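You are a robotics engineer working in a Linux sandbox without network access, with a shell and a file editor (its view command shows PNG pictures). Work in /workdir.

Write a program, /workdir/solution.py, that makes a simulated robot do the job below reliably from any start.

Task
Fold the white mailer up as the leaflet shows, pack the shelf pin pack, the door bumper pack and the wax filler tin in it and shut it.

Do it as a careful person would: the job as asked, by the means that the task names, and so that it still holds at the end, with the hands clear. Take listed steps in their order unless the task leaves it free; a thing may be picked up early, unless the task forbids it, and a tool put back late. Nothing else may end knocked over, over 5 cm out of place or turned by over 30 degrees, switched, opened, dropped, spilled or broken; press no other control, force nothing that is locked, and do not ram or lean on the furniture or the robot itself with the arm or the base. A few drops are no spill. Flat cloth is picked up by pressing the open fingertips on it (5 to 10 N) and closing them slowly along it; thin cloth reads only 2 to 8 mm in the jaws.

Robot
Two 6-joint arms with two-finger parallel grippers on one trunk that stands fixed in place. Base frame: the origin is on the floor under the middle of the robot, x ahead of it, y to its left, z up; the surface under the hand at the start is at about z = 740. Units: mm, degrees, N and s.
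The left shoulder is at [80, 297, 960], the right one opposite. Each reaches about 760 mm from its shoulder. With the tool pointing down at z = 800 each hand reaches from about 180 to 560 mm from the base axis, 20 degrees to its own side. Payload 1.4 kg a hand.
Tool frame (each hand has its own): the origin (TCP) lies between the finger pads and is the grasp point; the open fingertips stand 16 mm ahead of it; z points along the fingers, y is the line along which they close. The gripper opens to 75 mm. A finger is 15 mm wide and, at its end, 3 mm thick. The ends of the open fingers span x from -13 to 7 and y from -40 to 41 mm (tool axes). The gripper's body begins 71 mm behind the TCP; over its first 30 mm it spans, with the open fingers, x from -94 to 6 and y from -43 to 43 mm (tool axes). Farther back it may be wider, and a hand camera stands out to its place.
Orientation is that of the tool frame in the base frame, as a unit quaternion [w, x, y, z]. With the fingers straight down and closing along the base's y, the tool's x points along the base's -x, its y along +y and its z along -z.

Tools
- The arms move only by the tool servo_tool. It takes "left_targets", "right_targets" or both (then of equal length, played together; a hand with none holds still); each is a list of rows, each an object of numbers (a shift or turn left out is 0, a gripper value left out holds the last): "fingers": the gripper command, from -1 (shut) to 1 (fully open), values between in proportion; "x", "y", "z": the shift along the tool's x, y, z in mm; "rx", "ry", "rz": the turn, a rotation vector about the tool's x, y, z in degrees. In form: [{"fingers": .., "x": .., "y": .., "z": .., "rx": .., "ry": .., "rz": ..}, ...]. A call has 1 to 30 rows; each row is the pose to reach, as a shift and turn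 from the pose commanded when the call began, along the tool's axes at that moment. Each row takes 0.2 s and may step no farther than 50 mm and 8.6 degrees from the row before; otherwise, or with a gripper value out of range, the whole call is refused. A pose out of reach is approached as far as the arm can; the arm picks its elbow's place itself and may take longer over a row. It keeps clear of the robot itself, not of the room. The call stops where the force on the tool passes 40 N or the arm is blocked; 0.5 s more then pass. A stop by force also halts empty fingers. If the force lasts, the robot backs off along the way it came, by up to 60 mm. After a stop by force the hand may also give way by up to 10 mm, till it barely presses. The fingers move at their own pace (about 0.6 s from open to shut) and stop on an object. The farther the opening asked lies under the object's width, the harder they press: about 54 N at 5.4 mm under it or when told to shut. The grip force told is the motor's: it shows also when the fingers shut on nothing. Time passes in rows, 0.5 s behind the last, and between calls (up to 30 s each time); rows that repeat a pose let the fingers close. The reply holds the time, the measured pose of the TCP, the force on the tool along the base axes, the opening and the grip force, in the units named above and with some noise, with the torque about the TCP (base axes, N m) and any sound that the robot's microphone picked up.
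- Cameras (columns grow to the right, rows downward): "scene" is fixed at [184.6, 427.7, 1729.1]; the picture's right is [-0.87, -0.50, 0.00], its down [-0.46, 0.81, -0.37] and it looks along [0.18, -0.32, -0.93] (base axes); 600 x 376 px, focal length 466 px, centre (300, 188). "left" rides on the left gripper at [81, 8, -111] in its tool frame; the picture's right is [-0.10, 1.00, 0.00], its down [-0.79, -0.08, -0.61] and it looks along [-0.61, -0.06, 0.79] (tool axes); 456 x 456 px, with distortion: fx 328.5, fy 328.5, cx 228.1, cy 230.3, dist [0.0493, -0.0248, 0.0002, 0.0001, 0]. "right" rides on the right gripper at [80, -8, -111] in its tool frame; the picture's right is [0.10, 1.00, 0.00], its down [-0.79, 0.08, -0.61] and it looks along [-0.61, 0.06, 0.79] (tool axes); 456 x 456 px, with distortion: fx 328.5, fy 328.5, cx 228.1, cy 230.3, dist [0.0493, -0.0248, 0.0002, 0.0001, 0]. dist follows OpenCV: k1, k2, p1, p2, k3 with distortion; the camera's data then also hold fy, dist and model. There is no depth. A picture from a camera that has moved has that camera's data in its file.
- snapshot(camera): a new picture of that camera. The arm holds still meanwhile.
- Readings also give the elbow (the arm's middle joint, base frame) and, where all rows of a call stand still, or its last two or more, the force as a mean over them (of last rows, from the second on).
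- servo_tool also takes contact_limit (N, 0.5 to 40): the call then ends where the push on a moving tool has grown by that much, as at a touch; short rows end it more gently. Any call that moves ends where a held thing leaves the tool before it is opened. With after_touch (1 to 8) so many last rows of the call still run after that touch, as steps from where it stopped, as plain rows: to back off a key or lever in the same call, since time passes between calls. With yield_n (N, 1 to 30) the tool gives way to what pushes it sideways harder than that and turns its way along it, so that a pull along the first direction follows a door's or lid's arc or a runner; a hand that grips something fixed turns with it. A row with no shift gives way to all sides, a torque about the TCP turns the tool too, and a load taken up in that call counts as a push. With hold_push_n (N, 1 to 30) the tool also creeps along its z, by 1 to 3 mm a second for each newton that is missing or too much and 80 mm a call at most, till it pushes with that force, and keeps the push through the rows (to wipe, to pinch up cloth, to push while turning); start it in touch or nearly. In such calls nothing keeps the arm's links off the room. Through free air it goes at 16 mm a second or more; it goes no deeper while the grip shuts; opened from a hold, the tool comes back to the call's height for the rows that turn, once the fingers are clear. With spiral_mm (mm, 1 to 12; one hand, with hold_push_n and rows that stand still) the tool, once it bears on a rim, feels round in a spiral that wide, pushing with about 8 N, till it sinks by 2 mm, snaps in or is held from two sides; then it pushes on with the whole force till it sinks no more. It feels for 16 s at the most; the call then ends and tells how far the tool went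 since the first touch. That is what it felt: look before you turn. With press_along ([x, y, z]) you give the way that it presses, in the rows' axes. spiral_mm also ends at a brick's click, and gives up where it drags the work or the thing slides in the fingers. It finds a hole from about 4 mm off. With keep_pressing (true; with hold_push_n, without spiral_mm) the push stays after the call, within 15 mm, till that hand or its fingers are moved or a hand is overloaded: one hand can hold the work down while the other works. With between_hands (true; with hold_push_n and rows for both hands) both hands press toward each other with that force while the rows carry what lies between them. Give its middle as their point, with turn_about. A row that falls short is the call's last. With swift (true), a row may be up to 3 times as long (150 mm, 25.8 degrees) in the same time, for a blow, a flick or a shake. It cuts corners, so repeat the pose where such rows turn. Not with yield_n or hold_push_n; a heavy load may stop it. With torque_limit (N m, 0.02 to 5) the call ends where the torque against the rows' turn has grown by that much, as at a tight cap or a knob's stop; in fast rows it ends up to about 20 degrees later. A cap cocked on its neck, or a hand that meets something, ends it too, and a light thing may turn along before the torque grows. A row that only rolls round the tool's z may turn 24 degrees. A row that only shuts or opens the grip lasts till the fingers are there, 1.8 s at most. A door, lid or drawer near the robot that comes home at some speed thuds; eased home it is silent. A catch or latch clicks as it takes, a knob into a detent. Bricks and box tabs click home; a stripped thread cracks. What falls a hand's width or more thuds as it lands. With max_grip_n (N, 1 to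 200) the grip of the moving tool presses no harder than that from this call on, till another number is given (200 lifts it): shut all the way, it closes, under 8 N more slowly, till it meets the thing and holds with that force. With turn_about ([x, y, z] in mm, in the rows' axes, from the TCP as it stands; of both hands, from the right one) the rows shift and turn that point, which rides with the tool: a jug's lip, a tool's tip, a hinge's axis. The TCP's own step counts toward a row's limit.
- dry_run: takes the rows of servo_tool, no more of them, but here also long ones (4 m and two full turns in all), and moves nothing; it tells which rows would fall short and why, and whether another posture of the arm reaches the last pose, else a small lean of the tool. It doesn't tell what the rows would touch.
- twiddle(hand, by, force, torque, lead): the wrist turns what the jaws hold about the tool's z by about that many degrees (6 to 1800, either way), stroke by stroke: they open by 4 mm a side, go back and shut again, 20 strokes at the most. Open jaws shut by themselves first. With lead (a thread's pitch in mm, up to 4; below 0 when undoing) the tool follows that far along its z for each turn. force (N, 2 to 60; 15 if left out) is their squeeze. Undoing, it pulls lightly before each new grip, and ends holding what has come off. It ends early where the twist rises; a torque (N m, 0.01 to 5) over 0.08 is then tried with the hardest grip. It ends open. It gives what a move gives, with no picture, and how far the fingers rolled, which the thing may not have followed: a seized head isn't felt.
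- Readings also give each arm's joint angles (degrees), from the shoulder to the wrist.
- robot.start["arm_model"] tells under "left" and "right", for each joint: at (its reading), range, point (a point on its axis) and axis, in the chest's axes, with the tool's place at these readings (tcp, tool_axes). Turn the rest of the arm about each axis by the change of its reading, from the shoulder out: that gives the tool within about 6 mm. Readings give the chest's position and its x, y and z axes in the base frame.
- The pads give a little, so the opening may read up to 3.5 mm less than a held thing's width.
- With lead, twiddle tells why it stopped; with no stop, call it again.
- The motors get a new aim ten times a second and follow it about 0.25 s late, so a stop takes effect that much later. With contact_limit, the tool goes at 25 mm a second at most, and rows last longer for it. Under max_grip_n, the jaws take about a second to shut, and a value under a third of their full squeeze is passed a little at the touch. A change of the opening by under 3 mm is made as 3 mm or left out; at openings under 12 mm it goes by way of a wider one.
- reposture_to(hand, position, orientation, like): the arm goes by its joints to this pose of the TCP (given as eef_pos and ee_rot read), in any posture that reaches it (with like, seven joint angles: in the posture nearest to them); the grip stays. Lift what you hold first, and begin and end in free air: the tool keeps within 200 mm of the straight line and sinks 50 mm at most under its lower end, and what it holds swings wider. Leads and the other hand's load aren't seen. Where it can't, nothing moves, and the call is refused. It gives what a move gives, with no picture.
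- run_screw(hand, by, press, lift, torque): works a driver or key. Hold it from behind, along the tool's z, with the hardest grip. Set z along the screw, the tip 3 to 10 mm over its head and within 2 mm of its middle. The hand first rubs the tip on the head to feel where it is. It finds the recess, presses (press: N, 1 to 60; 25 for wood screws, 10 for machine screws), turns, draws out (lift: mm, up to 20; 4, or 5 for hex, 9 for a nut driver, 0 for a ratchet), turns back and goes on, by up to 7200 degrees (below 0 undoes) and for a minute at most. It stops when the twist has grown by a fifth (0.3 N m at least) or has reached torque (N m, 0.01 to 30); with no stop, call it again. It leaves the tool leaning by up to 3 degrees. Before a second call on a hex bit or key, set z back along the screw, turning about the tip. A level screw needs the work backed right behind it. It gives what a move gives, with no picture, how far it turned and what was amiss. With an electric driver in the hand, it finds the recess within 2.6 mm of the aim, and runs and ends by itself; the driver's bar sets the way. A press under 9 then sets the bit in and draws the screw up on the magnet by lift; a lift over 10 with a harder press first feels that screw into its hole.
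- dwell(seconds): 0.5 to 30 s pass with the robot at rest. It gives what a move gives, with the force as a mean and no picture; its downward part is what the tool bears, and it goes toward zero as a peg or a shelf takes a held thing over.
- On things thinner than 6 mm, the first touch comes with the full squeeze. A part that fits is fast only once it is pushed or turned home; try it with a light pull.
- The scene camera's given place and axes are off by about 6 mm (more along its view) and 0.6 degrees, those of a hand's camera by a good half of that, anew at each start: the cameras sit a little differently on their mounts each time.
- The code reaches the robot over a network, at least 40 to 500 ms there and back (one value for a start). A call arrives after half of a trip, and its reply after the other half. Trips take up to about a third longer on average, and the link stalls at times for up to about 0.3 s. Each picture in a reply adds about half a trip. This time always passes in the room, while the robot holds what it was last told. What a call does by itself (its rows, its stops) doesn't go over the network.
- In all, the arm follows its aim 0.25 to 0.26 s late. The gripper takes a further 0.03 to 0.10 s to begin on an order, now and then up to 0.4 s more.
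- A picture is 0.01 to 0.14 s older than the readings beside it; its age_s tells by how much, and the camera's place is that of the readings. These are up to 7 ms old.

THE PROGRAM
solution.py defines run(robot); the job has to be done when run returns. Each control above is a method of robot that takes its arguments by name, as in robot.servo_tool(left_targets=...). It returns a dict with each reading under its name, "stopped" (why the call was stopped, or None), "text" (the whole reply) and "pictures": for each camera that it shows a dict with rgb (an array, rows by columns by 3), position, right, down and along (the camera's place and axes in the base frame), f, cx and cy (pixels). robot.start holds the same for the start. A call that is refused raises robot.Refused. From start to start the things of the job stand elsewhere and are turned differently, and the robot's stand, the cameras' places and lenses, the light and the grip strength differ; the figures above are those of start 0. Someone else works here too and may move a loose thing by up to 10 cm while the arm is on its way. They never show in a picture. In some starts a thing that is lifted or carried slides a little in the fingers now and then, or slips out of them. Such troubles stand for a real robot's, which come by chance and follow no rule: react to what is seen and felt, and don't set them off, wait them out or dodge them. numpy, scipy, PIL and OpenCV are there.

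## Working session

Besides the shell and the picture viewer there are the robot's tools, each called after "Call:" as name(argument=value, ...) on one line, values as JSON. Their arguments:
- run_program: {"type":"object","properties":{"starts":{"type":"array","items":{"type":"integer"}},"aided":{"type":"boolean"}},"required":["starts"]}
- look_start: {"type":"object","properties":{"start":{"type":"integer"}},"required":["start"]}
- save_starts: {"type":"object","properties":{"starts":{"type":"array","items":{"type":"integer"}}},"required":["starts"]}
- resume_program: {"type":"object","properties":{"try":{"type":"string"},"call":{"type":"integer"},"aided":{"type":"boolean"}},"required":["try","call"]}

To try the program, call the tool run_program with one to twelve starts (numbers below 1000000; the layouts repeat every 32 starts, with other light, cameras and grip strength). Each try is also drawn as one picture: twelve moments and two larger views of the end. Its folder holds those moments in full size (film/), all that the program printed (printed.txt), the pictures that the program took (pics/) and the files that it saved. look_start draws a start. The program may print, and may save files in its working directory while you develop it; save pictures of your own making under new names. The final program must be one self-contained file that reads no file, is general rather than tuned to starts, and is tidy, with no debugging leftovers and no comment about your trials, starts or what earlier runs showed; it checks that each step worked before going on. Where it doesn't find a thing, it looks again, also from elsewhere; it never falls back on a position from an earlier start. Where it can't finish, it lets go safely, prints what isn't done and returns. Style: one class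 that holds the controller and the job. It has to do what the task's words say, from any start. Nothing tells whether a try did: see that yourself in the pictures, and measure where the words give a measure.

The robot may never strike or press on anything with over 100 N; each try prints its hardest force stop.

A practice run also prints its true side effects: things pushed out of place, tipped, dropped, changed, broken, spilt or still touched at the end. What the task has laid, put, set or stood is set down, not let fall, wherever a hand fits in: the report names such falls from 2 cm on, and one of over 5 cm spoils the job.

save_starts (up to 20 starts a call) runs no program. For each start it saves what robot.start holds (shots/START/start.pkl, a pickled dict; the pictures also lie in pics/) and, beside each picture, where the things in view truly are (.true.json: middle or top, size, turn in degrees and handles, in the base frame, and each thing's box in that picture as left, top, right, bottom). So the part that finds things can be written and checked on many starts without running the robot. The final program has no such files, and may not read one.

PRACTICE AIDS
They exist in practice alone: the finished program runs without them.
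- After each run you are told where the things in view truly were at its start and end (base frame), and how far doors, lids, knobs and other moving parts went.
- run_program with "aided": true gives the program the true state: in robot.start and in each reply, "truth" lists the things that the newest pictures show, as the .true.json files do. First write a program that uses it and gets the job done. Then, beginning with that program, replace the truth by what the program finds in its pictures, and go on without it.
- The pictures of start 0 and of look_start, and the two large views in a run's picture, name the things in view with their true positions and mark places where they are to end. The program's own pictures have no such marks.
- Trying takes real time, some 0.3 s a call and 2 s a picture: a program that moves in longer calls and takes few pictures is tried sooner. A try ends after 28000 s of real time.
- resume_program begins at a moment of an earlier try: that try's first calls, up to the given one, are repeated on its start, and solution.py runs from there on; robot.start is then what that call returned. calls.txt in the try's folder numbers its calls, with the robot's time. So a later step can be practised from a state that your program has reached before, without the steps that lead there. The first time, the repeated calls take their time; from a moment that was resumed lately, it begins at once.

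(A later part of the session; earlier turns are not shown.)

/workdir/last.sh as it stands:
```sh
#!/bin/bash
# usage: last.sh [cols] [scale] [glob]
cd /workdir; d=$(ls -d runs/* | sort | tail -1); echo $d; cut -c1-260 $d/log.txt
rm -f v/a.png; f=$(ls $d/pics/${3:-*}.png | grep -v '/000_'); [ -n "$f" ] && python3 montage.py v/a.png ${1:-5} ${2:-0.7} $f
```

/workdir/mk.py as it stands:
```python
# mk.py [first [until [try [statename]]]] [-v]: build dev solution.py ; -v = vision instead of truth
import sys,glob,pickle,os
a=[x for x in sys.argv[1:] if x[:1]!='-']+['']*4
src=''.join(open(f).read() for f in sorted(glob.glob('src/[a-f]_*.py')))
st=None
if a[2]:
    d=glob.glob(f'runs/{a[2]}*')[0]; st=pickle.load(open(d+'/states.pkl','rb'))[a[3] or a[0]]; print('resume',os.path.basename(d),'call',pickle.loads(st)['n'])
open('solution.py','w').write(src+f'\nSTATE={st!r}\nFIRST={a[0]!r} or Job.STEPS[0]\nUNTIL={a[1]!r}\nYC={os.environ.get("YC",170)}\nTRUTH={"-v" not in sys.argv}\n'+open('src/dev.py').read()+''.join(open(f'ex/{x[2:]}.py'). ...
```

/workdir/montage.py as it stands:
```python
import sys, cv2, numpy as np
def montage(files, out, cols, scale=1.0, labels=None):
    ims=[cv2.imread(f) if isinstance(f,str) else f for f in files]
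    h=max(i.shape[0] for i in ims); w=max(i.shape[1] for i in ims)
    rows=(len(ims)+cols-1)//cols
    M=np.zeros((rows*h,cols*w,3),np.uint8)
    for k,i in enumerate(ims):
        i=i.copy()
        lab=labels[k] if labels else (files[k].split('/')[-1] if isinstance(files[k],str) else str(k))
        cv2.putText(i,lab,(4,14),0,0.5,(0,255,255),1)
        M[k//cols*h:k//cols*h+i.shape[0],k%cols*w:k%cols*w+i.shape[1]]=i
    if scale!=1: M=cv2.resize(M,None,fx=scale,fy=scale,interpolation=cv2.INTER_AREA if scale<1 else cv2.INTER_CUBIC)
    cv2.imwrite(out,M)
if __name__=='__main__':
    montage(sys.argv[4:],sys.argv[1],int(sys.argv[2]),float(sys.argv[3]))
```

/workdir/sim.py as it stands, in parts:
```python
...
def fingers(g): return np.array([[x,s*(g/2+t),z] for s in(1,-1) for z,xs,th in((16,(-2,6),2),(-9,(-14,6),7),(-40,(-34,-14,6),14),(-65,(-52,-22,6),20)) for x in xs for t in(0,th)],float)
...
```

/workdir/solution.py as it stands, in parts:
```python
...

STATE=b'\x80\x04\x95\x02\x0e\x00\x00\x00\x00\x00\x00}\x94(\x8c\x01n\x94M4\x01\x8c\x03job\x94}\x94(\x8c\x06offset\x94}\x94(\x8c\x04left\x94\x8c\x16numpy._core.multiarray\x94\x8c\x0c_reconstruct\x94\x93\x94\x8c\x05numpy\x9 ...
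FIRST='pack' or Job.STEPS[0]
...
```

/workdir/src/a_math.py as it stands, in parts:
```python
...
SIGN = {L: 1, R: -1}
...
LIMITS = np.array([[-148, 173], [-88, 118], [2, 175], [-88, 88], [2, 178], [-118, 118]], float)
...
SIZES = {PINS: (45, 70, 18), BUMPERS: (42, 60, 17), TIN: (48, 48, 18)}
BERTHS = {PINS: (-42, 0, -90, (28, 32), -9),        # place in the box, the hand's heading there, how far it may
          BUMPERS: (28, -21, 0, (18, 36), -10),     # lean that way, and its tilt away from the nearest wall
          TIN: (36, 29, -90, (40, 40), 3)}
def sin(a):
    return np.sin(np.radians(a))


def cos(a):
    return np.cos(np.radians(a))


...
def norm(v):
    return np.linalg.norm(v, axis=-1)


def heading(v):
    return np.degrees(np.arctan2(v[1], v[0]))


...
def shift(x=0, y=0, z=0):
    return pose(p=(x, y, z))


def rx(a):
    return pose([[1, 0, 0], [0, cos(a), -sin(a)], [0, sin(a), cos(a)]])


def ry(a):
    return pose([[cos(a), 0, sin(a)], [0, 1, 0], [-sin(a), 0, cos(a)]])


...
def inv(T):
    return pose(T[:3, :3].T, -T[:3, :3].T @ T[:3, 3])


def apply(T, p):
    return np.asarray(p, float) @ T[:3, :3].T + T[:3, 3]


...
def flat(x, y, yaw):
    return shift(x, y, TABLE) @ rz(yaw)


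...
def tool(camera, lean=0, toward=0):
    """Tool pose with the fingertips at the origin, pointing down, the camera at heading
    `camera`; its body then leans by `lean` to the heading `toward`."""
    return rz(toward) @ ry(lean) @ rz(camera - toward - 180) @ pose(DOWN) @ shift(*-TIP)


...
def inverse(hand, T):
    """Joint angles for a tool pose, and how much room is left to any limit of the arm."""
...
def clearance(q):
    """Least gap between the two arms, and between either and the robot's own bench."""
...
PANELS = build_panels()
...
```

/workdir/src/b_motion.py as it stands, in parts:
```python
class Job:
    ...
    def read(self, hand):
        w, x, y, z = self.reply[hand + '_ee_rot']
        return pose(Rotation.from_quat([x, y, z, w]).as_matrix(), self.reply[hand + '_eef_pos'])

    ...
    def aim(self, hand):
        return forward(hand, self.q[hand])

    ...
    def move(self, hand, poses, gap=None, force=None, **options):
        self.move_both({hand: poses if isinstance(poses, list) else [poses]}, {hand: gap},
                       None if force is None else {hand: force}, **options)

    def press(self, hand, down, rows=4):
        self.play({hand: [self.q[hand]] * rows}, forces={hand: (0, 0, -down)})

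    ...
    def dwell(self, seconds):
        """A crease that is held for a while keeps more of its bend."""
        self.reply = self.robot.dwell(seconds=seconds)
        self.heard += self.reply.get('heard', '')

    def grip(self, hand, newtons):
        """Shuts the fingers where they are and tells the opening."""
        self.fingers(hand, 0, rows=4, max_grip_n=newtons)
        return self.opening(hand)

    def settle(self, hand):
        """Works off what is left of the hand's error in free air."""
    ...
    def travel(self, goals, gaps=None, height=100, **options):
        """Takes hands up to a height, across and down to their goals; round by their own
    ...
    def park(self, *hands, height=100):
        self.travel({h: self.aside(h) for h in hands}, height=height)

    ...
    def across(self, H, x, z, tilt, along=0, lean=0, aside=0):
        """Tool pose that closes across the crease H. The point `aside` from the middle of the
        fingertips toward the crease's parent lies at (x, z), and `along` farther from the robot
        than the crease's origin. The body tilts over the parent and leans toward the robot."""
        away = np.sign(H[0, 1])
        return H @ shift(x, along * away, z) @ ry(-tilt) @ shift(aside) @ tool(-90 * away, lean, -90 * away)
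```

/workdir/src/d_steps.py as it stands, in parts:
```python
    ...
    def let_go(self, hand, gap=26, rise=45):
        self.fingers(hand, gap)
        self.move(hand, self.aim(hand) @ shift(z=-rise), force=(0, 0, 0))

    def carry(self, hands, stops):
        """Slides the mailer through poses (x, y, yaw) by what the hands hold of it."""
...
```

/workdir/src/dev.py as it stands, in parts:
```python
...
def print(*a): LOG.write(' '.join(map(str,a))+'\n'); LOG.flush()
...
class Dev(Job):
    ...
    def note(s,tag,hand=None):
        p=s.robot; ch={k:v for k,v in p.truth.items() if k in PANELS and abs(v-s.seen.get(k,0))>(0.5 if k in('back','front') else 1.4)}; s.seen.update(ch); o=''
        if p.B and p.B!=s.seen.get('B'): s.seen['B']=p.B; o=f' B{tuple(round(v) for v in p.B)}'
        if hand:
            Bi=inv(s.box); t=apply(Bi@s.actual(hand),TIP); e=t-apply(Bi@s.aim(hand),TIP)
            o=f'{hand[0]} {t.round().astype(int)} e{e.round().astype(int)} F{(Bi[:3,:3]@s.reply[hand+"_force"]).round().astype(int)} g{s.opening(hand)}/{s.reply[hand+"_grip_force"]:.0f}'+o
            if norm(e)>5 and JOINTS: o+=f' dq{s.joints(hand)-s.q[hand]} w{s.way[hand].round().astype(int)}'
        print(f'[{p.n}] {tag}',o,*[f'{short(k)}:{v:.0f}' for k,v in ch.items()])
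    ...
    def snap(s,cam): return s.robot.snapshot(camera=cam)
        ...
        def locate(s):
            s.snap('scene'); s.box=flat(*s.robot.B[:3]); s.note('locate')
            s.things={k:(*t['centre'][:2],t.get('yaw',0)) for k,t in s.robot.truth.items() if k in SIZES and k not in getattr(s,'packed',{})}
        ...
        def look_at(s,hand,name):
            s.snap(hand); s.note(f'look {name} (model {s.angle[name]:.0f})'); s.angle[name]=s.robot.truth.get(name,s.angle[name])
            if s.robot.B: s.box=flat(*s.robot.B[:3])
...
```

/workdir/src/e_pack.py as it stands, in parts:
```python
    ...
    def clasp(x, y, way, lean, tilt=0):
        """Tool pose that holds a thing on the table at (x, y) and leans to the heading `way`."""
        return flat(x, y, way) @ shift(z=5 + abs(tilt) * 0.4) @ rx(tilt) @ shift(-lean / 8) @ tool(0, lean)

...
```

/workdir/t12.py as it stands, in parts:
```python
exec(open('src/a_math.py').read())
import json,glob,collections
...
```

View /workdir/v/a.png

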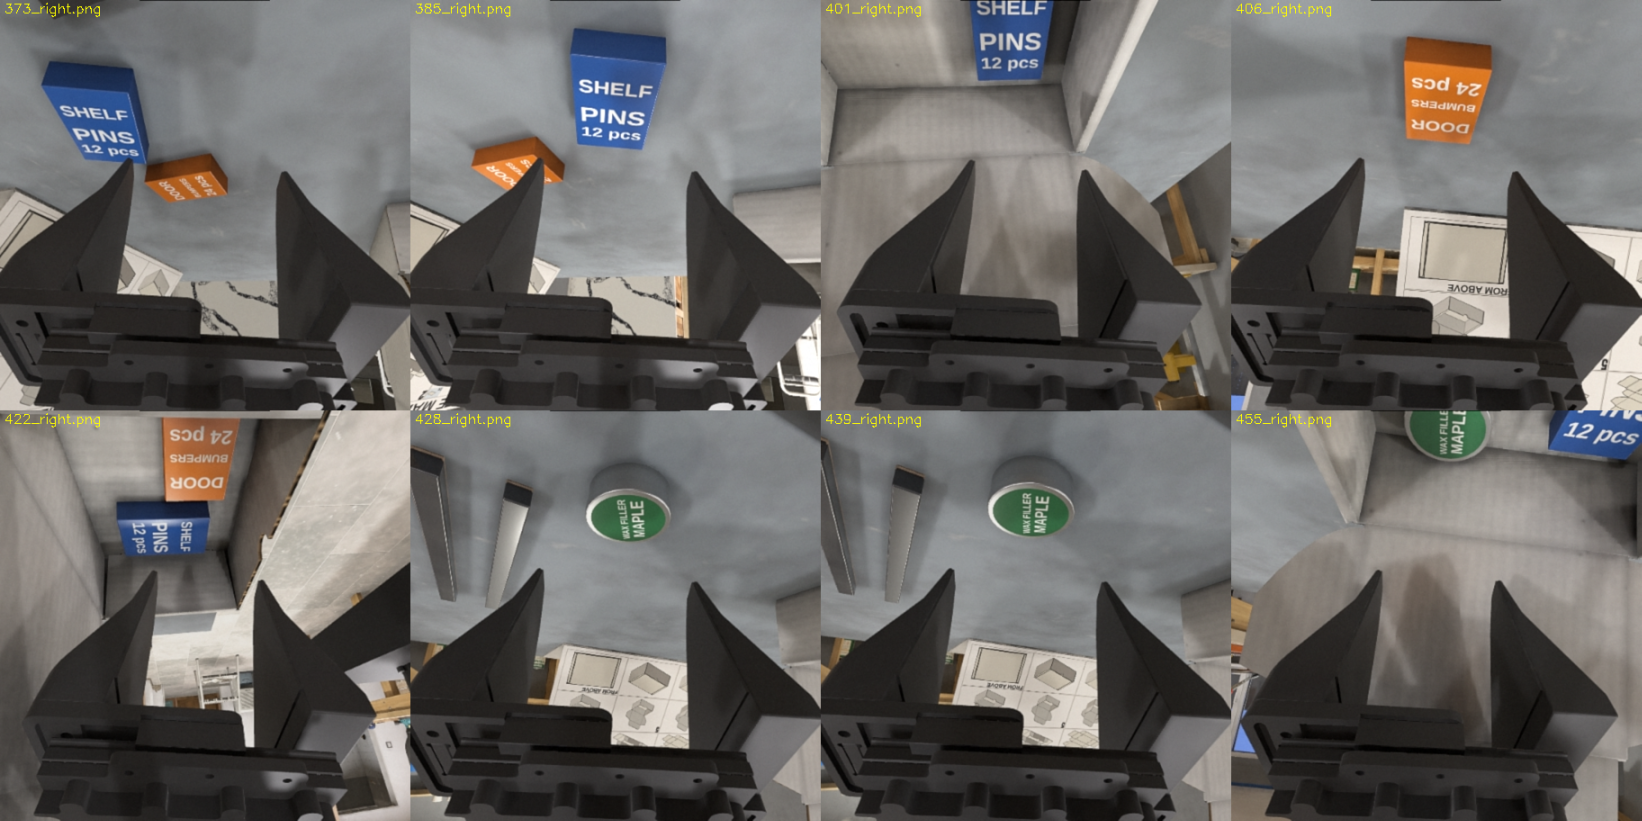

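```bash
cd /workdir
sed -i 's/BUMPERS: (28, -21, 0, (18, 36), -10),  /BUMPERS: (28, -19, 0, (18, 36), -3),   /' src/a_math.py
cat > geo.py <<'E'
exec(open('src/a_math.py').read())
np.set_printoptions(precision=0,suppress=True,linewidth=200)
def lin(a,b,n): return np.linspace(a,b,n)
BODY=np.array([[x,y,z] for x in lin(-94,6,9) for y in lin(-43,43,7) for z in(-71,-86,-101)]+[[-44+32*cos(a),32*sin(a),z] for a in range(0,360,30) for z in(-115,-130,-150,-170,-190)],float)
CAMB=np.array([[81+x,y,-111+z] for x in(-21,0,21) for y in(-21,0,21) for z in(-18,12)]+[[x,y,-105] for x in(20,40,60) for y in(-15,15)],float)
def fing(g,skip=0): return np.array([[x,s*(g/2+t),z] for s in(1,-1) for z in lin(16-skip,-68,12) for x in lin(np.interp(z,[-65,-40,-9,16],[-52,-34,-14,-2]),6,5) for t in(0,np.interp(z,[-65,-40,-9,16],[20,14,7,2]))],float)
class M:
    def __init__(s,box,**a):
        s.box=box; s.angle=dict.fromkeys(PANELS,90.0); s.angle.update({'floor':0,'lid':0,'tuck':0,'left wing':0,'right wing':0}); s.angle.update({k.replace('_',' '):v for k,v in a.items()})
    def hinge(s,n):
        p,f,_=PANELS[n]; return (s.box if p is None else s.panel(p))@f
    def panel(s,n): return s.hinge(n)@ry(-s.angle[n])
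    def gap(s,P,names):
        best=(99,'')
        for k in names:
            p=apply(inv(s.panel(k)),P); o=np.array(PANELS[k][2],np.float32); lo,hi=o.min(0),o.max(0)
            d=np.hypot(norm(np.maximum(np.maximum(lo-p[:,:2],p[:,:2]-hi),0)),p[:,2])
            for m in np.argsort(d)[:12]:
                best=min(best,(np.hypot(min(0,cv2.pointPolygonTest(o,tuple(map(float,p[m,:2])),True)),p[m,2])-1.5,k))
        return best
def hand_pts(h,T,g=3,skip=0): return apply(T,np.r_[BODY,CAMB+[0,8*SIGN[h],0],fing(g,skip)])
E
cat > t13.py <<'E'
from geo import *
for xc,yc in((385,120),(385,30)):
 for side in(R,L):
  for h in(R,L):
    for cam in(0,180):
      for lean in(0,20,35,50,70,90):
        o=''; 
        for a in range(0,161,10):
            m=M(flat(xc,yc,-90),**{side+'_wing':a}); H=m.hinge(side+' wing'); up=np.sign(H[2,1])
            T=m.panel(side+' wing')@shift(36,up*(80))@rx(-90*up)@tool(cam,lean,0)
            q,r=inverse(h,T); g=m.gap(hand_pts(h,T),['lid','tuck','left outer','right outer','front'])[0]
            o+='x' if r<3 else 'b' if clearance({h:q})<6 else 'c' if g<3 else '.'
        if o.count('.')>=10: print(xc,yc,side,'wing by',h,'cam',cam,'lean',lean,o)
E
python3 t13.py
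```

```text
385 120 right wing by right cam 0 lean 20 ............cxxxx
385 120 right wing by right cam 0 lean 35 .............xxxx
385 120 right wing by right cam 0 lean 50 .............xxxx
385 120 right wing by right cam 0 lean 70 .............xxxx
385 120 right wing by left cam 0 lean 35 xxxx..........ccc
385 120 right wing by left cam 0 lean 50 xxxxx..........cc
385 120 right wing by left cam 0 lean 70 xxxxx...........c
385 120 left wing by left cam 0 lean 20 ............ccccc
385 120 left wing by left cam 0 lean 35 ..............ccc
385 120 left wing by left cam 0 lean 50 ...............cc
385 120 left wing by left cam 0 lean 70 x..............xx
385 30 right wing by right cam 0 lean 20 ............ccccx
385 30 right wing by right cam 0 lean 35 ..............cxx
385 30 right wing by right cam 0 lean 50 ..............xxx
385 30 right wing by right cam 0 lean 70 ..............xxx
385 30 right wing by left cam 0 lean 70 xxxxxx..........c
385 30 left wing by left cam 0 lean 20 ............ccccc
385 30 left wing by left cam 0 lean 35 ..............ccx
385 30 left wing by left cam 0 lean 50 ...............xx
385 30 left wing by left cam 0 lean 70 ..............xxx
```

```bash
cd /workdir; cat > t13.py <<'E'
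from geo import *
for xc,yc,yaw in((385,0,-90),(420,0,-90),(350,0,-90),(385,-50,-90),(400,40,-70),(400,100,-60)):
    for lean in(30,40,50,60):
      for r,z in((36,84),(42,80)):
        o=[]
        for a in (0,90,130,140,152):
            m=M(flat(xc,yc,yaw),right_wing=a); H=m.hinge('right wing'); up=np.sign(H[2,1])
            T=m.panel('right wing')@shift(r,up*z)@rx(-90*up)@tool(0,lean,0)
            q,room=inverse(R,T); g=m.gap(hand_pts(R,T),['lid','tuck','left outer','right outer','front'])
            k=np.minimum(q-LIMITS[:,0],LIMITS[:,1]-q)
            o.append(f'{room:.0f}j{k.argmin()+1 if k.min()==room else 0}/{g[0]:.0f}{g[1][:1]}')
        if r==36 or xc==385 and yc==0: print(xc,yc,yaw,'lean',lean,r,*o)
E
python3 t13.py
```

```text
385 0 -90 lean 30 36 33j4/31l 54j4/24t 25j4/5t 16j4/-1t 4j4/-1t
385 0 -90 lean 30 42 34j4/34t 55j4/23t 26j4/6t 16j4/2t 4j4/-1t
385 0 -90 lean 40 36 38j4/31l 60j3/31l 27j4/13t 14j4/3t -3j4/0t
385 0 -90 lean 40 42 38j4/37l 59j3/37l 27j4/13t 14j4/6t -4j4/-1t
385 0 -90 lean 50 36 39j5/32l 50j3/32l 27j4/22l 9j4/11t -14j4/-1t
385 0 -90 lean 50 42 39j5/38l 48j3/38l 27j4/23t 9j4/12t -15j4/-1t
385 0 -90 lean 60 36 29j5/32l 40j3/32l 24j6/22l 2j4/18l -33j4/0t
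385 0 -90 lean 60 42 29j5/38l 39j3/38l 22j6/27l 1j4/20t -36j4/2t
420 0 -90 lean 30 36 28j4/31l 52j4/24t 23j4/5t 12j4/-1t -3j4/-1t
420 0 -90 lean 40 36 33j4/31l 66j5/31l 26j4/13t 12j4/3t -11j4/0t
420 0 -90 lean 50 36 38j4/32l 56j3/32l 29j4/22l 9j4/11t -24j4/-1t
420 0 -90 lean 60 36 29j5/32l 46j3/32l 28j5/22l 2j4/18l -32j4/0t
350 0 -90 lean 30 36 37j4/31l 54j4/24t 26j4/5t 18j4/-1t 7j4/-1t
350 0 -90 lean 40 36 43j4/31l 55j3/31l 26j4/13t 14j4/3t -0j4/0t
350 0 -90 lean 50 36 39j5/32l 45j3/32l 24j6/22l 9j4/11t -10j4/-1t
350 0 -90 lean 60 36 29j5/32l 36j3/32l 16j6/22l -1j6/18l -23j4/0t
385 -50 -90 lean 30 36 30j4/31l 57j4/24t 33j4/5t 24j4/-1t 13j4/-1t
385 -50 -90 lean 40 36 32j4/31l 52j3/31l 36j4/13t 24j4/3t 9j4/0t
385 -50 -90 lean 50 36 33j6/32l 42j3/32l 38j6/22l 22j4/11t 2j4/-1t
385 -50 -90 lean 60 36 27j6/32l 32j3/32l 28j5/22l 14j6/18l -9j4/0t
400 40 -70 lean 30 36 2j4/31l 52j0/24t 26j0/5t 16j0/-1t 3j4/-1t
400 40 -70 lean 40 36 3j4/31l 71j4/31l 37j0/13t 23j0/3t 4j4/0t
400 40 -70 lean 50 36 2j4/32l 59j3/32l 42j5/22l 29j0/11t 3j4/-1t
400 40 -70 lean 60 36 -4j4/32l 48j3/32l 32j5/22l 29j5/18l -2j4/0t
400 100 -60 lean 30 36 -25j0/31l 29j0/24t 6j0/5t -4j0/-1t -16j0/-1t
400 100 -60 lean 40 36 -25j0/31l 52j0/31l 19j0/13t 5j0/3t -12j0/0t
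400 100 -60 lean 50 36 -26j0/32l 73j3/32l 32j0/22l 14j0/11t -9j0/-1t
400 100 -60 lean 60 36 -29j0/32l 60j3/32l 36j5/22l 22j0/18l -8j0/0t
```

```bash
cd /workdir; python3 - <<'E'
s=open('src/b_motion.py').read()
s=s.replace("away = np.sign(H[0, 1])","away = np.sign(H[0, 1] - H[1, 1] / 3)")
open('src/b_motion.py','w').write(s)
E
cat > src/f_lid.py <<'E'
    # ---------------------------------------------------------------- shutting

    def slide(self, hand, x, y):
        """Slides the box by the side wall on the hand's side."""
        T = self.across(self.hinge(hand + ' outer'), -3.4, 44, 0, -14, 26)
        self.travel({hand: shift(z=40) @ T}, {hand: 36})
        self.move(hand, T, step=10)
        self.grip(hand, 40)
        self.carry([hand], [(x, y, -90)])
        self.let_go(hand, 30, 40)

    def pin(self, hand):
        """Holds the box down with shut fingers laid on the front end of a side wall."""
        side = 90 + 90 * SIGN[hand] - 15 * -SIGN[hand]
        T = self.box @ shift(-80 * SIGN[hand], -34, 69) @ tool(side + 80 * SIGN[hand], 58, side)
        self.travel({hand: shift(z=14) @ T}, {hand: 0}, max_grip_n=20)
        self.settle(hand)
        self.move(hand, T, step=5)
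        self.press(hand, 9)
        self.note('pinned', hand)

    def fold_wing(self, hand):
        name = hand + ' wing'
        H, start = self.hinge(name), self.angle[name]
        up = np.sign(H[2, 1])

        def at(a, back=0.0):
            return H @ ry(-a) @ shift(36, up * 82) @ rx(-90 * up) @ tool(0, 38) @ shift(z=-back)

        self.travel({hand: at(start, 45)}, {hand: 40}, height=185)
        self.move(hand, at(start), step=10)
        self.grip(hand, 35)
        self.note('gripped', hand)
        self.move(hand, [at(a) for a in np.linspace(start, 153, 24)[1:]], swing=7, wait=1)
        self.note('over', hand)
        self.snap('scene')
        self.dwell(8)
        self.move(hand, [at(a) for a in np.linspace(153, 92, 10)[1:]], swing=7)
        self.let_go(hand, 24)
        self.note('free', hand)
        self.angle[name] = 90

    def step_wings(self):
        for hand, other in ((R, L), (L, R)):
            self.locate()
            self.slide(hand, 385, 35 * SIGN[hand])
            self.move(hand, shift(0, 60 * SIGN[hand], 20) @ self.aim(hand))
            self.locate()
            self.pin(other)
            self.fold_wing(hand)
            self.look_at(hand, hand + ' wing')
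            if hand == R:
                self.park(R, L)

    def step_tuck(self):
        self.locate()
        H, start = self.hinge('tuck'), self.angle['tuck']

        def at(a, back=0.0):
            return self.across(H, (36 + back) * cos(a), (36 + back) * sin(a), a - 90, 0, 15)

        self.travel({L: at(start, 40)}, {L: 44}, height=260)
        self.move(L, at(start), step=10)
        self.grip(L, 35)
        self.note('gripped', L)
        self.move(L, [at(a) for a in np.linspace(start, 112, 16)[1:]], wait=1)
        self.note('over', L)
        self.snap('scene')
        self.dwell(7)
        self.move(L, [at(a) for a in np.linspace(112, 62, 7)[1:]])
        self.let_go(L, 30, 40)
        self.angle['tuck'] = 60
        self.look_at(L, 'tuck')
        self.look_at(L, 'lid')

    def jaws(self, lid, bend, depth, slack=0.0, reach=34):
        """Tool pose and opening with one fingertip on the tuck and the other behind the lid,
        `depth` under their crease."""
        near, far = apply(ry(-bend), (reach, 0, -1.5))[::2], np.array([-depth, -1.5 - slack])
        H = self.hinge('tuck', {**self.angle, 'lid': lid})
        return self.across(H, *near, heading(far - near), 0, 15, norm(far - near) / 2), norm(far - near)

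    def step_lid(self):
        def follow(*stages):
            poses, gaps = zip(*(self.jaws(*stage) for stage in stages))
            self.move(L, list(poses), gap=list(gaps), step=5, swing=3, wait=1)
            self.note(f'{stages[-1]}', L)

        lid, bend = self.angle['lid'], self.angle['tuck']
        T, gap = self.jaws(lid, bend, -34 * cos(bend), 12)
        self.travel({L: shift(z=22) @ T}, {L: gap}, height=245, max_grip_n=40)
        self.settle(L)
        follow((lid, bend, -34 * cos(bend), 12), (5, 75, -9, 10), (7, 90, 0, 8))
        follow((8, 105, 11, 5), (10, 120, 23, 2), (12, 135, 35), (14, 145, 36))
        self.snap('scene')
        follow((25, 135, 36), (36, 125, 36))
        self.travel({R: shift(0, -60, 30) @ self.aim(R)}, height=85)
        self.snap(R)
        follow((50, 118, 36), (60, 116, 36))
        self.snap(R)
        follow((71, 114, 36))
        self.snap(R)

        def at(lid, tilt, gap):
            H = self.hinge('tuck', {**self.angle, 'lid': lid})
            return self.across(H, -36, -1.5, tilt - lid - 90, 0, 15, -gap / 2)

        self.move(L, [at(72, 25, 52), at(75, 10, 58), at(82, 0, 58), at(90, 0, 58)], gap=[52, 58, 58, 58], step=4, swing=3, wait=1)
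        self.note('down', L)
        self.heard = ''
        for newtons in (6, 12, 20):
            self.press(L, newtons, 6)
            self.note(newtons, L)
            if self.heard:
                break
        self.snap(R)
        self.move(L, shift(z=40) @ self.aim(L), force=(0, 0, 0), step=8)
        self.dwell(3)
        self.note('free', L)
        self.snap(R)

    STEPS = ['turn', 'front', 'carry', 'front_ears', 'crease_sides', 'back_ears', 'back', 'hand_over', 'left_lift', 'left_roll', 'right_lift', 'right_roll', 'pack', 'wings', 'tuck', 'lid']
E
python3 mk.py wings '' 046 end; python3 sim.py
```

```text
resume 046_start18 call 402
wings        clear 24; room 6; table 79; panel 1 (fold_wing:1007 r tuck body);
tuck         clear 53; room 40; table 239;
  File solve:249 < travel:403 < step_tuck:1035 < run:1161
Trouble('the left hand cannot reach [ 446.   37. 1018.]')
[453] last 
 calls 50 time 82
```

```bash
cd /workdir; cat > t14.py <<'E'
from geo import *
def across(H,x,z,tilt,along=0,lean=0,aside=0):
    away=np.sign(H[0,1]-H[1,1]/3); return H@shift(x,along*away,z)@ry(-tilt)@shift(aside)@tool(-90*away,lean,-90*away)
for xc,yc in((385,35),(430,35),(430,120),(385,120)):
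  for lean in(0,15,30,45):
    o=[]
    for a,up in((0,25),(0,0),(40,0),(80,0),(112,0),(125,0),(140,0)):
        m=M(flat(xc,yc,-90),right_wing=90,left_wing=90,tuck=a); T=across(m.hinge('tuck'),(36+up)*cos(a),(36+up)*sin(a),a-90,0,lean)
        q,room=inverse(L,T); g=m.gap(hand_pts(L,T),['lid','left wing','right wing','left outer','right outer','front']); k=np.minimum(q-LIMITS[:,0],LIMITS[:,1]-q)
        o.append(f'{room:.0f}j{k.argmin()+1 if k.min()==room else 0}/{clearance({L:q}):.0f}/{g[0]:.0f}{g[1][:1]}')
    print(xc,yc,'lean',lean,*o)
E
python3 t14.py; python3 - <<'E'
import json,glob,sys
sys.path.insert(0,'/workdir')
from geo import *
for s in range(32):
    th={t['name']:t for g in glob.glob(f'/workdir/shots/{s}/pics/*.true.json') for t in json.load(open(g))['things']}
    t=th['white mailer']; m=M(flat(*t['centre'][:2],t['yaw'])); m.angle=dict.fromkeys(PANELS,0.)
    P=np.vstack([apply(m.panel(k),np.c_[o,np.zeros(len(o))]) for k,(_,_,o) in PANELS.items()])
    it=min(th[k]['centre'][0] for k in SIZES if k in th)
    print(f"{s}: E{th['black liner']['centre'][0]-200 if 'black liner' in th else 0:.0f} near{P[:,0].min():.0f} item{it:.0f} far{P[:,0].max():.0f} left{P[:,1].max():.0f}",end=' | ')
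E
```

```text
385 35 lean 0 -19j0/262/60l -17j4/258/35l 50j4/206/35l 28j5/89/35l -46j4/5/21r -57j4/23/1f -60j4/50/-1f
385 35 lean 15 -13j4/294/59l -2j4/285/34l 64j6/206/34l 25j4/87/34l -45j4/-8/21f -56j4/18/-1f -60j4/51/-1l
385 35 lean 30 11j4/302/58l 18j4/287/33l 55j3/206/33l 16j4/88/33l -46j4/-10/21f -56j4/14/-1f -60j4/55/-1f
385 35 lean 45 28j4/301/57l 34j4/286/32l 47j3/206/32l 9j4/84/32l -46j4/-2/21f -54j4/21/-1f -59j4/59/1f
430 35 lean 0 -35j0/271/60l -29j0/268/35l 49j0/242/35l 34j5/113/35l -37j4/43/21r -48j4/52/1f -51j4/79/-1f
430 35 lean 15 -20j0/301/59l -14j0/298/34l 60j6/242/34l 27j4/103/34l -37j4/30/21f -48j4/56/-1f -52j4/81/-1l
430 35 lean 30 -6j4/331/58l 2j0/324/33l 55j6/241/33l 19j4/99/33l -38j4/29/21f -48j4/55/-1f -52j4/88/-1f
430 35 lean 45 12j0/337/57l 19j0/323/32l 52j6/241/32l 14j4/99/32l -37j4/39/21f -46j4/63/-1f -51j4/100/1f
430 120 lean 0 -19j4/303/60l -17j4/301/35l 59j6/242/35l 27j4/106/35l -47j4/33/21r -58j4/63/1f -62j4/91/-1f
430 120 lean 15 -16j4/327/59l -6j4/322/34l 52j6/242/34l 18j4/98/34l -49j4/20/21f -59j4/49/-1f -63j4/93/-1l
430 120 lean 30 -0j4/338/58l 8j4/324/33l 47j6/241/33l 12j4/94/33l -51j4/19/21f -59j4/47/-1f -63j4/92/-1f
430 120 lean 45 11j4/337/57l 17j4/323/32l 42j6/241/32l 10j4/95/32l -49j4/31/21f -57j4/57/-1f -62j4/100/1f
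385 120 lean 0 -16j4/294/60l -5j4/279/35l 59j4/206/35l 25j3/89/35l -57j4/-5/21r -68j4/23/1f -71j4/63/-1f
385 120 lean 15 0j4/300/59l 8j4/285/34l 53j3/206/34l 15j3/87/34l -59j4/-19/21f -68j4/8/-1f -72j4/53/-1l
385 120 lean 30 11j4/302/58l 17j4/287/33l 45j3/206/33l 8j4/86/33l -62j4/-22/21f -69j4/4/-1f -72j4/49/-1f
385 120 lean 45 19j4/301/57l 25j4/286/32l 41j3/206/32l 4j4/82/32l -60j4/-12/21f -68j4/13/-1f -71j4/55/1f
0: E200 near251 item306 far693 left482 | 1: E0 near214 item351 far675 left345 | 2: E250 near256 item406 far690 left362 | 3: E0 near206 item235 far637 left443 | 4: E0 near293 item381 far753 left475 | 5: E0 near203 item290 far659 left411 | 6: E200 near202 item307 far662 left473 | 7: E250 near275 item267 far730 left412 | 8: E300 near317 item357 far775 left396 | 9: E350 near321 item548 far781 left345 | 10: E300 near265 item375 far705 left291 | 11: E200 near231 item296 far688 left371 | 12: E250 near257 item359 far717 left404 | 13: E0 near319 item454 far748 left332 | 14: E0 near261 item367 far721 left434 | 15: E0 near273 item383 far734 left434 | 16: E0 near226 item467 far685 left403 | 17: E0 near295 item412 far755 left371 | 18: E300 near318 item370 far747 left346 | 19: E300 near255 item438 far716 left319 | 20: E200 near190 item365 far650 left354 | 21: E0 near303 item372 far754 left475 | 22: E250 near227 item349 far687 left421 | 23: E200 near192 item340 far630 left332 | 24: E0 near178 item347 far632 left356 | 25: E0 near316 item398 far776 left355 | 26: E0 near304 item439 far738 left411 | 27: E0 near211 item337 far675 left487 | 28: E250 near248 item355 far690 left326 | 29: E0 near292 item489 far750 left522 | 30: E200 near175 item260 far629 left319 | 31: E0 near219 item311 far673 left437 | 
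```

```bash
cd /workdir; python3 - <<'E'
s=open('src/f_lid.py').read()
a=s.index("    def step_tuck"); b=s.index("    def jaws")
s=s[:a]+'''    def step_tuck(self):
        self.locate()
        lid, start = self.angle['lid'], self.angle['tuck']

        def at(lid, a, back=0.0, along=0):
            H = self.hinge('tuck', {**self.angle, 'lid': lid})
            return self.across(H, (38 + back) * cos(a), (38 + back) * sin(a), a - 90, along, 40)

        self.travel({L: at(lid, start, 14, -100)}, {L: 50}, height=215)
        self.move(L, at(lid, start), step=14)
        self.grip(L, 35)
        self.note('gripped', L)
        self.move(L, [at(*stage) for stage in np.linspace((lid, start), (-14, 102), 16)[1:]], wait=1)
        self.note('over', L)
        self.snap('scene')
        self.dwell(7)
        self.move(L, [at(*stage) for stage in np.linspace((-14, 102), (3, 54), 7)[1:]])
        self.fingers(L, 30)
        self.move(L, at(3, 54, 32))
        self.angle.update(lid=0, tuck=54)
        self.look_at(L, 'tuck')
        self.look_at(L, 'lid')

'''+s[b:]
s=s.replace("heading(far - near), 0, 15,","heading(far - near), 0, 32,").replace("tilt - lid - 90, 0, 15,","tilt - lid - 90, 0, 32,")
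s=s.replace("{L: gap}, height=245,","{L: gap}, height=232,").replace("shift(z=22) @ T","shift(z=20) @ T")
s=s.replace("(5, 75, -9, 10), (7, 90, 0, 8))","(8, 72, -10, 10), (10, 90, 0, 8))").replace("(8, 105, 11, 5), (10, 120, 23, 2)","(10, 105, 11, 5), (10, 120, 23, 2)")
open('src/f_lid.py','w').write(s)
E
python3 mk.py wings '' 046 end; python3 sim.py
```

```text
resume 046_start18 call 402
wings        clear 24; room 6; table 79; panel 1 (fold_wing:1007 r tuck body);
tuck         clear 53; room 17; table 229;
  File solve:249 < move_both:339 < move:350 < step_tuck:1040 < run:1163
Trouble('the left hand cannot reach [424.  43. 925.]')
[456] last 
 calls 53 time 90
```

```bash
cd /workdir; python3 - <<'E'
s=open('src/f_lid.py').read()
s=s.replace("(-14, 102)","(-14, 90)").replace("(3, 54), 7","(3, 47), 7").replace("at(3, 54, 32)","at(3, 47, 28)").replace("tuck=54","tuck=46")
s=s.replace("(8, 72, -10, 10), (10, 90, 0, 8))","(14, bend + 8, -34 * cos(bend + 8), 11), (20, 72, -10, 10), (20, 90, 0, 8))")
s=s.replace("follow((10, 105, 11, 5), (10, 120, 23, 2), (12, 135, 35), (14, 145, 36))","follow((20, 105, 11, 5), (20, 120, 23, 2), (20, 135, 35), (20, 145, 36))").replace("(25, 135, 36), (36, 125, 36)","(28, 135, 36), (36, 125, 36)")
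open('src/f_lid.py','w').write(s)
E
python3 mk.py wings '' 046 end; python3 sim.py
```

```text
resume 046_start18 call 402
wings        clear 24; room 6; table 79; panel 1 (fold_wing:1007 r tuck body);
tuck         clear 53; room 17; table 166;
lid          clear 52; room 16; table 95; panel -1 (follow:1061 l tuck body);
ok calls 81 time 132
```

Call:
resume_program(try="046_start18", call=402, aided=true)

```text
start 18: the program ran to its end; ended at 1054 s after 88 calls; force stops 0; side effects: wj mailer lid is still touched; wj filler was dropped, not set down; picture: runs/047_start18/film.png
truly, at the start (base frame, mm): white mailer middle [444.0, 116.0, 741.0], turned -90.0 degrees; shelf pin pack middle [561.0, -162.0, 749.0], turned 156.0 degrees; white mailer inside top [448.0, 116.0, 743.0], turned -90.0 degrees; door bumper pack middle [611.0, -77.0, 748.0], turned -87.0 degrees; wax filler tin middle [370.0, -177.0, 749.0], turned -148.0 degrees; white mailer front wall middle [351.0, 116.0, 741.0], turned to 0.0 degrees (shut 90.0, open 0.0); white mailer left front ear middle [352.0, 234.0, 741.0], turned to -0.0 degrees (shut 90.0, open 0.0); white mailer right front ear middle [351.0, -1.0, 741.0], turned to -0.0 degrees (shut 90.0, open 0.0); white mailer right inner wall middle [443.0, -81.0, 741.0], turned to 0.0 degrees (shut 90.0, open 0.0); white mailer right wall top middle [443.0, -46.0, 741.0], turned to 0.0 degrees (shut 90.0, open 0.0); white mailer right outer wall middle [444.0, -10.0, 741.0], turned to 0.0 degrees (shut 90.0, open 0.0); white mailer left outer wall middle [445.0, 242.0, 741.0], turned to 0.0 degrees (shut 90.0, open 0.0); white mailer left wall top middle [445.0, 278.0, 741.0], turned to 0.0 degrees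 (shut 90.0, open 0.0); black liner middle [500.0, -235.0, 747.0], turned 0.0 degrees; white mailer left inner wall middle [446.0, 313.0, 741.0], turned to 0.0 degrees (shut 90.0, open 0.0); white mailer back wall middle [539.0, 115.0, 741.0], turned to -0.0 degrees (shut 90.0, open 0.0)
truly, at the end (base frame, mm): white mailer middle [391.0, 38.0, 741.0], turned -89.0 degrees; shelf pin pack middle [392.0, 82.0, 752.0], turned 89.0 degrees; door bumper pack middle [370.0, 12.0, 751.0], turned 1.0 degrees; wax filler tin middle [385.0, -155.0, 749.0], turned -152.0 degrees; white mailer tuck flap middle [321.0, 38.0, 876.0], turned to -22.1 degrees (shut 90.0, open 0.0); white mailer lid middle [396.0, 38.0, 831.0], turned to 65.1 degrees (shut 90.0, open 0.0); white mailer right wall top middle [392.0, -52.0, 807.0], turned to 78.3 degrees (shut 90.0, open 0.0); white mailer right lid wing middle [387.0, -44.0, 809.0], turned to 89.1 degrees (shut 90.0, open 0.0); white mailer front wall middle [329.0, 38.0, 774.0], turned to 89.7 degrees (shut 90.0, open 0.0); white mailer right front ear middle [358.0, -52.0, 773.0], turned to 89.6 degrees (shut 90.0, open 0.0); white mailer right outer wall middle [392.0, -55.0, 774.0], turned to 89.7 degrees (shut 90.0, open 0.0); white mailer right inner wall middle [392.0, -48.0, 776.0], turned to 101.0 degrees (shut 90.0, open 0.0); white mailer left lid wing middle [385.0, 121.0, 809.0], turned to 88.9 degrees (shut 90.0, open 0.0); white mailer left wall top middle [390.0, 128.0, 807.0], turned to 77.8 degrees (shut 90.0, open 0.0); white mailer right back ear middle [425.0, -51.0, 772.0], turned to 89.6 degrees (shut 90.0, open 0.0); white mailer left inner wall middle [390.0, 125.0, 776.0], turned to 101.4 degrees (shut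 90.0, open 0.0)
truly, parts that move: white mailer front wall turns from 90 (shut) to 0 (open) degrees: 0 at the start, 0 to 89.8 on the way, 89.7 at the end; white mailer left front ear turns from 90 (shut) to 0 (open) degrees: -0 at the start, -0 to 90 on the way, 89.6 at the end; white mailer right front ear turns from 90 (shut) to 0 (open) degrees: -0 at the start, -0 to 89.6 on the way, 89.6 at the end; white mailer right inner wall turns from 90 (shut) to 0 (open) degrees: 0 at the start, 0 to 101 on the way, 101 at the end; white mailer right wall top turns from 90 (shut) to 0 (open) degrees: 0 at the start, 0 to 80.2 on the way, 78.3 at the end; white mailer right outer wall turns from 90 (shut) to 0 (open) degrees: 0 at the start, 0 to 89.9 on the way, 89.7 at the end; white mailer left outer wall turns from 90 (shut) to 0 (open) degrees: 0 at the start, 0 to 90.4 on the way, 89.7 at the end; white mailer left wall top turns from 90 (shut) to 0 (open) degrees: 0 at the start, 0 to 80.3 on the way, 77.8 at the end
```

```bash
cd /workdir; ./last.sh 5 0.6 ; ls runs/047*/pics/*.png | wc -l
```

```text
runs/047_start18
== wings [402] t=856
[403] locate  B(372, 123, -90, 0)
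[411] locate  B(387, -34, -90, 0) ri:101 rt:78
[416] pinned l [-82 -36  68] e[-2 -2 -1] F[1 1 9] g0.0/0
[420] gripped r [113  62 151] e[-4  1  2] F[1 0 0] g2.2/33 back:90 lid:1
[421] over r [ 55  42 155] e[ 6 -4  6] F[ 3 -3 -2] g2.2/33 B(383, -36, -92, 2) tuck:-12 rw:150
[426] free r [ 77   1 195] e[-2  3 11] F[-1  2  0] g24.4/0 B(384, -35, -92, 1) tuck:-1 rw:89
[427] look right wing (model 90) 
[430] locate  B(382, -33, -92, 0)
[438] locate  B(386, 38, -90, 0)
[443] pinned r [ 80 -33  66] e[ 0  1 -3] F[-2  0  8] g0.4/0
[447] gripped l [-116   61  145] e[ 2 -1 -3] F[-1  0  1] g2.2/33 B(384, 37, -90, 0) lw:-1
[448] over l [-52  42 148] e[-3 -3  0] F[-3 -2 -1] g2.2/33 B(381, 38, -88, 0) lw:149 lid:-2 tuck:-13
[453] free l [-76  -3 187] e[3 0 3] F[ 0  0 -3] g24.4/0 lw:89 tuck:-1
[454] look left wing (model 90) 
== tuck [454] t=976
[455] locate 
[459] gripped l [  3  62 226] e[3 0 1] F[-1 -1  0] g2.2/33 lid:2
[460] over l [  3  50 194] e[ 3 -4  2] F[ 0 -2  3] g2.2/32 B(382, 38, -88, 0) back:87 lid:-6 tuck:84
[466] look tuck (model 46)  B(381, 38, -88, 0) back:90 lid:1 tuck:45
[467] look lid (model 0) 
== lid [467] t=1006
[471] (20, 90, 0, 8) l [  5  18 188] e[ 5 10 12] F[-1  0  4] g42.5/1 lid:4 tuck:58
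[472] (20, 145, 36) l [ 11  52 184] e[11 29 38] F[-1  2 10] g22.9/2 lid:-0 tuck:30
[474] (36, 125, 36) l [ 12  33 180] e[12 37 46] F[-3  1 11] g36.3/2 lid:5 tuck:39
[478] (60, 116, 36) l [ 23  15 168] e[23 44 66] F[-1  0 10] g40.0/3 B(384, 29, -88, 0) back:91 lid:15 tuck:42
[480] (71, 114, 36) l [ 19 -19 114] e[19 15 31] F[0 0 6] g40.3/6 B(391, 29, -91, 0) lt:78 li:101 lid:50 tuck:29
[482] down l [ 18 -39  84] e[18 12 16] F[ 2 -1  5] g56.6/2 B(393, 27, -90, 0) lid:78 tuck:-48
[483] 6 l [  8 -47  67] e[ 8  4 -1] F[1 0 4] g56.6/2 B(391, 35, -90, 0) lid:89 tuck:-59
[484] 12 l [  7 -48  66] e[ 7  3 -2] F[-1 -2 12] g57.0/3
[485] 20 l [  6 -49  65] e[ 6  2 -3] F[-1 -2 20] g56.6/2
[488] free l [  4 -49 111] e[4 3 3] F[-1  0 -1] g56.2/0 B(391, 38, -89, 0) lid:65 tuck:-22
== end [489] t=1053
[490] last 
19
```

```bash
cd /workdir
ls runs/047*/pics/*.png | xargs -n1 basename | tr '\n' ' '; wc -l runs/046*/calls.txt runs/047*/calls.txt; head -3 runs/047*/calls.txt | cut -c1-200; tail -2 runs/046*/calls.txt | cut -c1-200; python3 montage.py v/a.png 4 0.8 $(ls runs/047*/pics/*.png | tail -12)
```

```text
462_scene.png 470_scene.png 481_scene.png 486_right.png 489_scene.png 497_scene.png 508_scene.png 513_left.png 514_scene.png 520_scene.png 525_left.png 526_left.png 532_scene.png 536_right.png 538_right.png 540_right.png 545_right.png 548_right.png 549_scene.png   403 runs/046_start18/calls.txt
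  490 runs/047_start18/calls.txt
  893 total
1 0.3 s snapshot
2 5.9 s servo_tool
3 7.4 s servo_tool
402 853.6 s servo_tool
403 854.1 s snapshot
```

View /workdir/v/a.png

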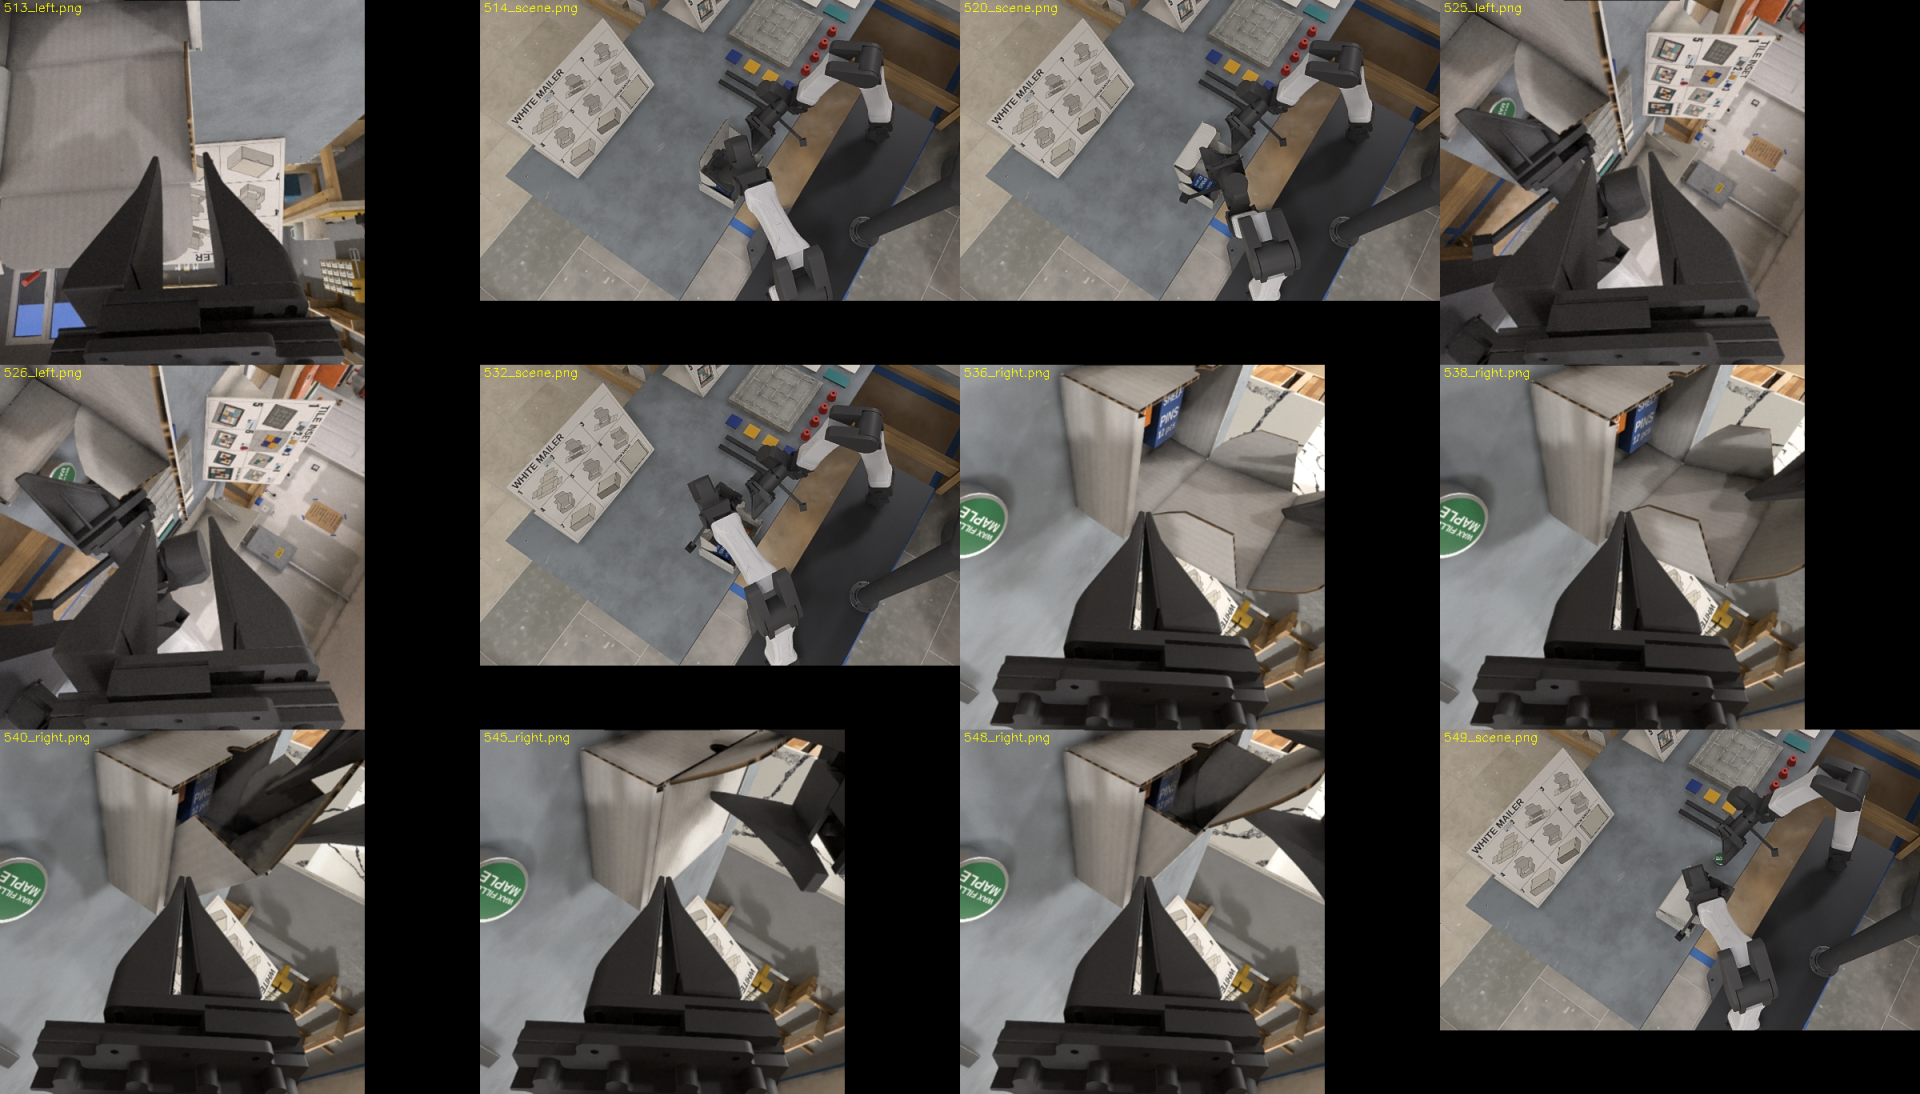

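```bash
cd /workdir; python3 - <<'E'
s=open('src/f_lid.py').read()
s=s.replace("""        self.travel({L: shift(z=20) @ T}, {L: gap}, height=232, max_grip_n=40)
        self.settle(L)
        follow((lid, bend, -34 * cos(bend), 12), (14, bend + 8, -34 * cos(bend + 8), 11), (20, 72, -10, 10), (20, 90, 0, 8))
        follow((20, 105, 11, 5), (20, 120, 23, 2), (20, 135, 35), (20, 145, 36))
        self.snap('scene')
""","""        self.move(L, [shift(-20, 0, 25) @ self.aim(L), shift(-50, 0, 40) @ T, shift(-20, 0, 32) @ T, shift(z=14) @ T], gap=gap, max_grip_n=40)
        self.settle(L)
        self.note('above', L)
        for stage in ((lid, bend, -34 * cos(bend), 12), (14, bend + 8, -34 * cos(bend + 8), 11), (20, 72, -10, 10), (20, 90, 0, 8),
                      (20, 105, 11, 5), (20, 120, 23, 2), (20, 135, 35), (20, 145, 36)):
            follow(stage)
        self.snap(R)
""")
open('src/f_lid.py','w').write(s)
s=open('src/e_pack.py').read()
s=s.replace("shift(-lean / 8)","shift(-lean / 6)")
open('src/e_pack.py','w').write(s)
E
python3 mk.py lid '' 047; python3 sim.py
```

```text
resume 047_start18 call 467
lid          clear 52; room 22; table 95; panel -1 (follow:1061 l tuck body);
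ok calls 27 time 40
```

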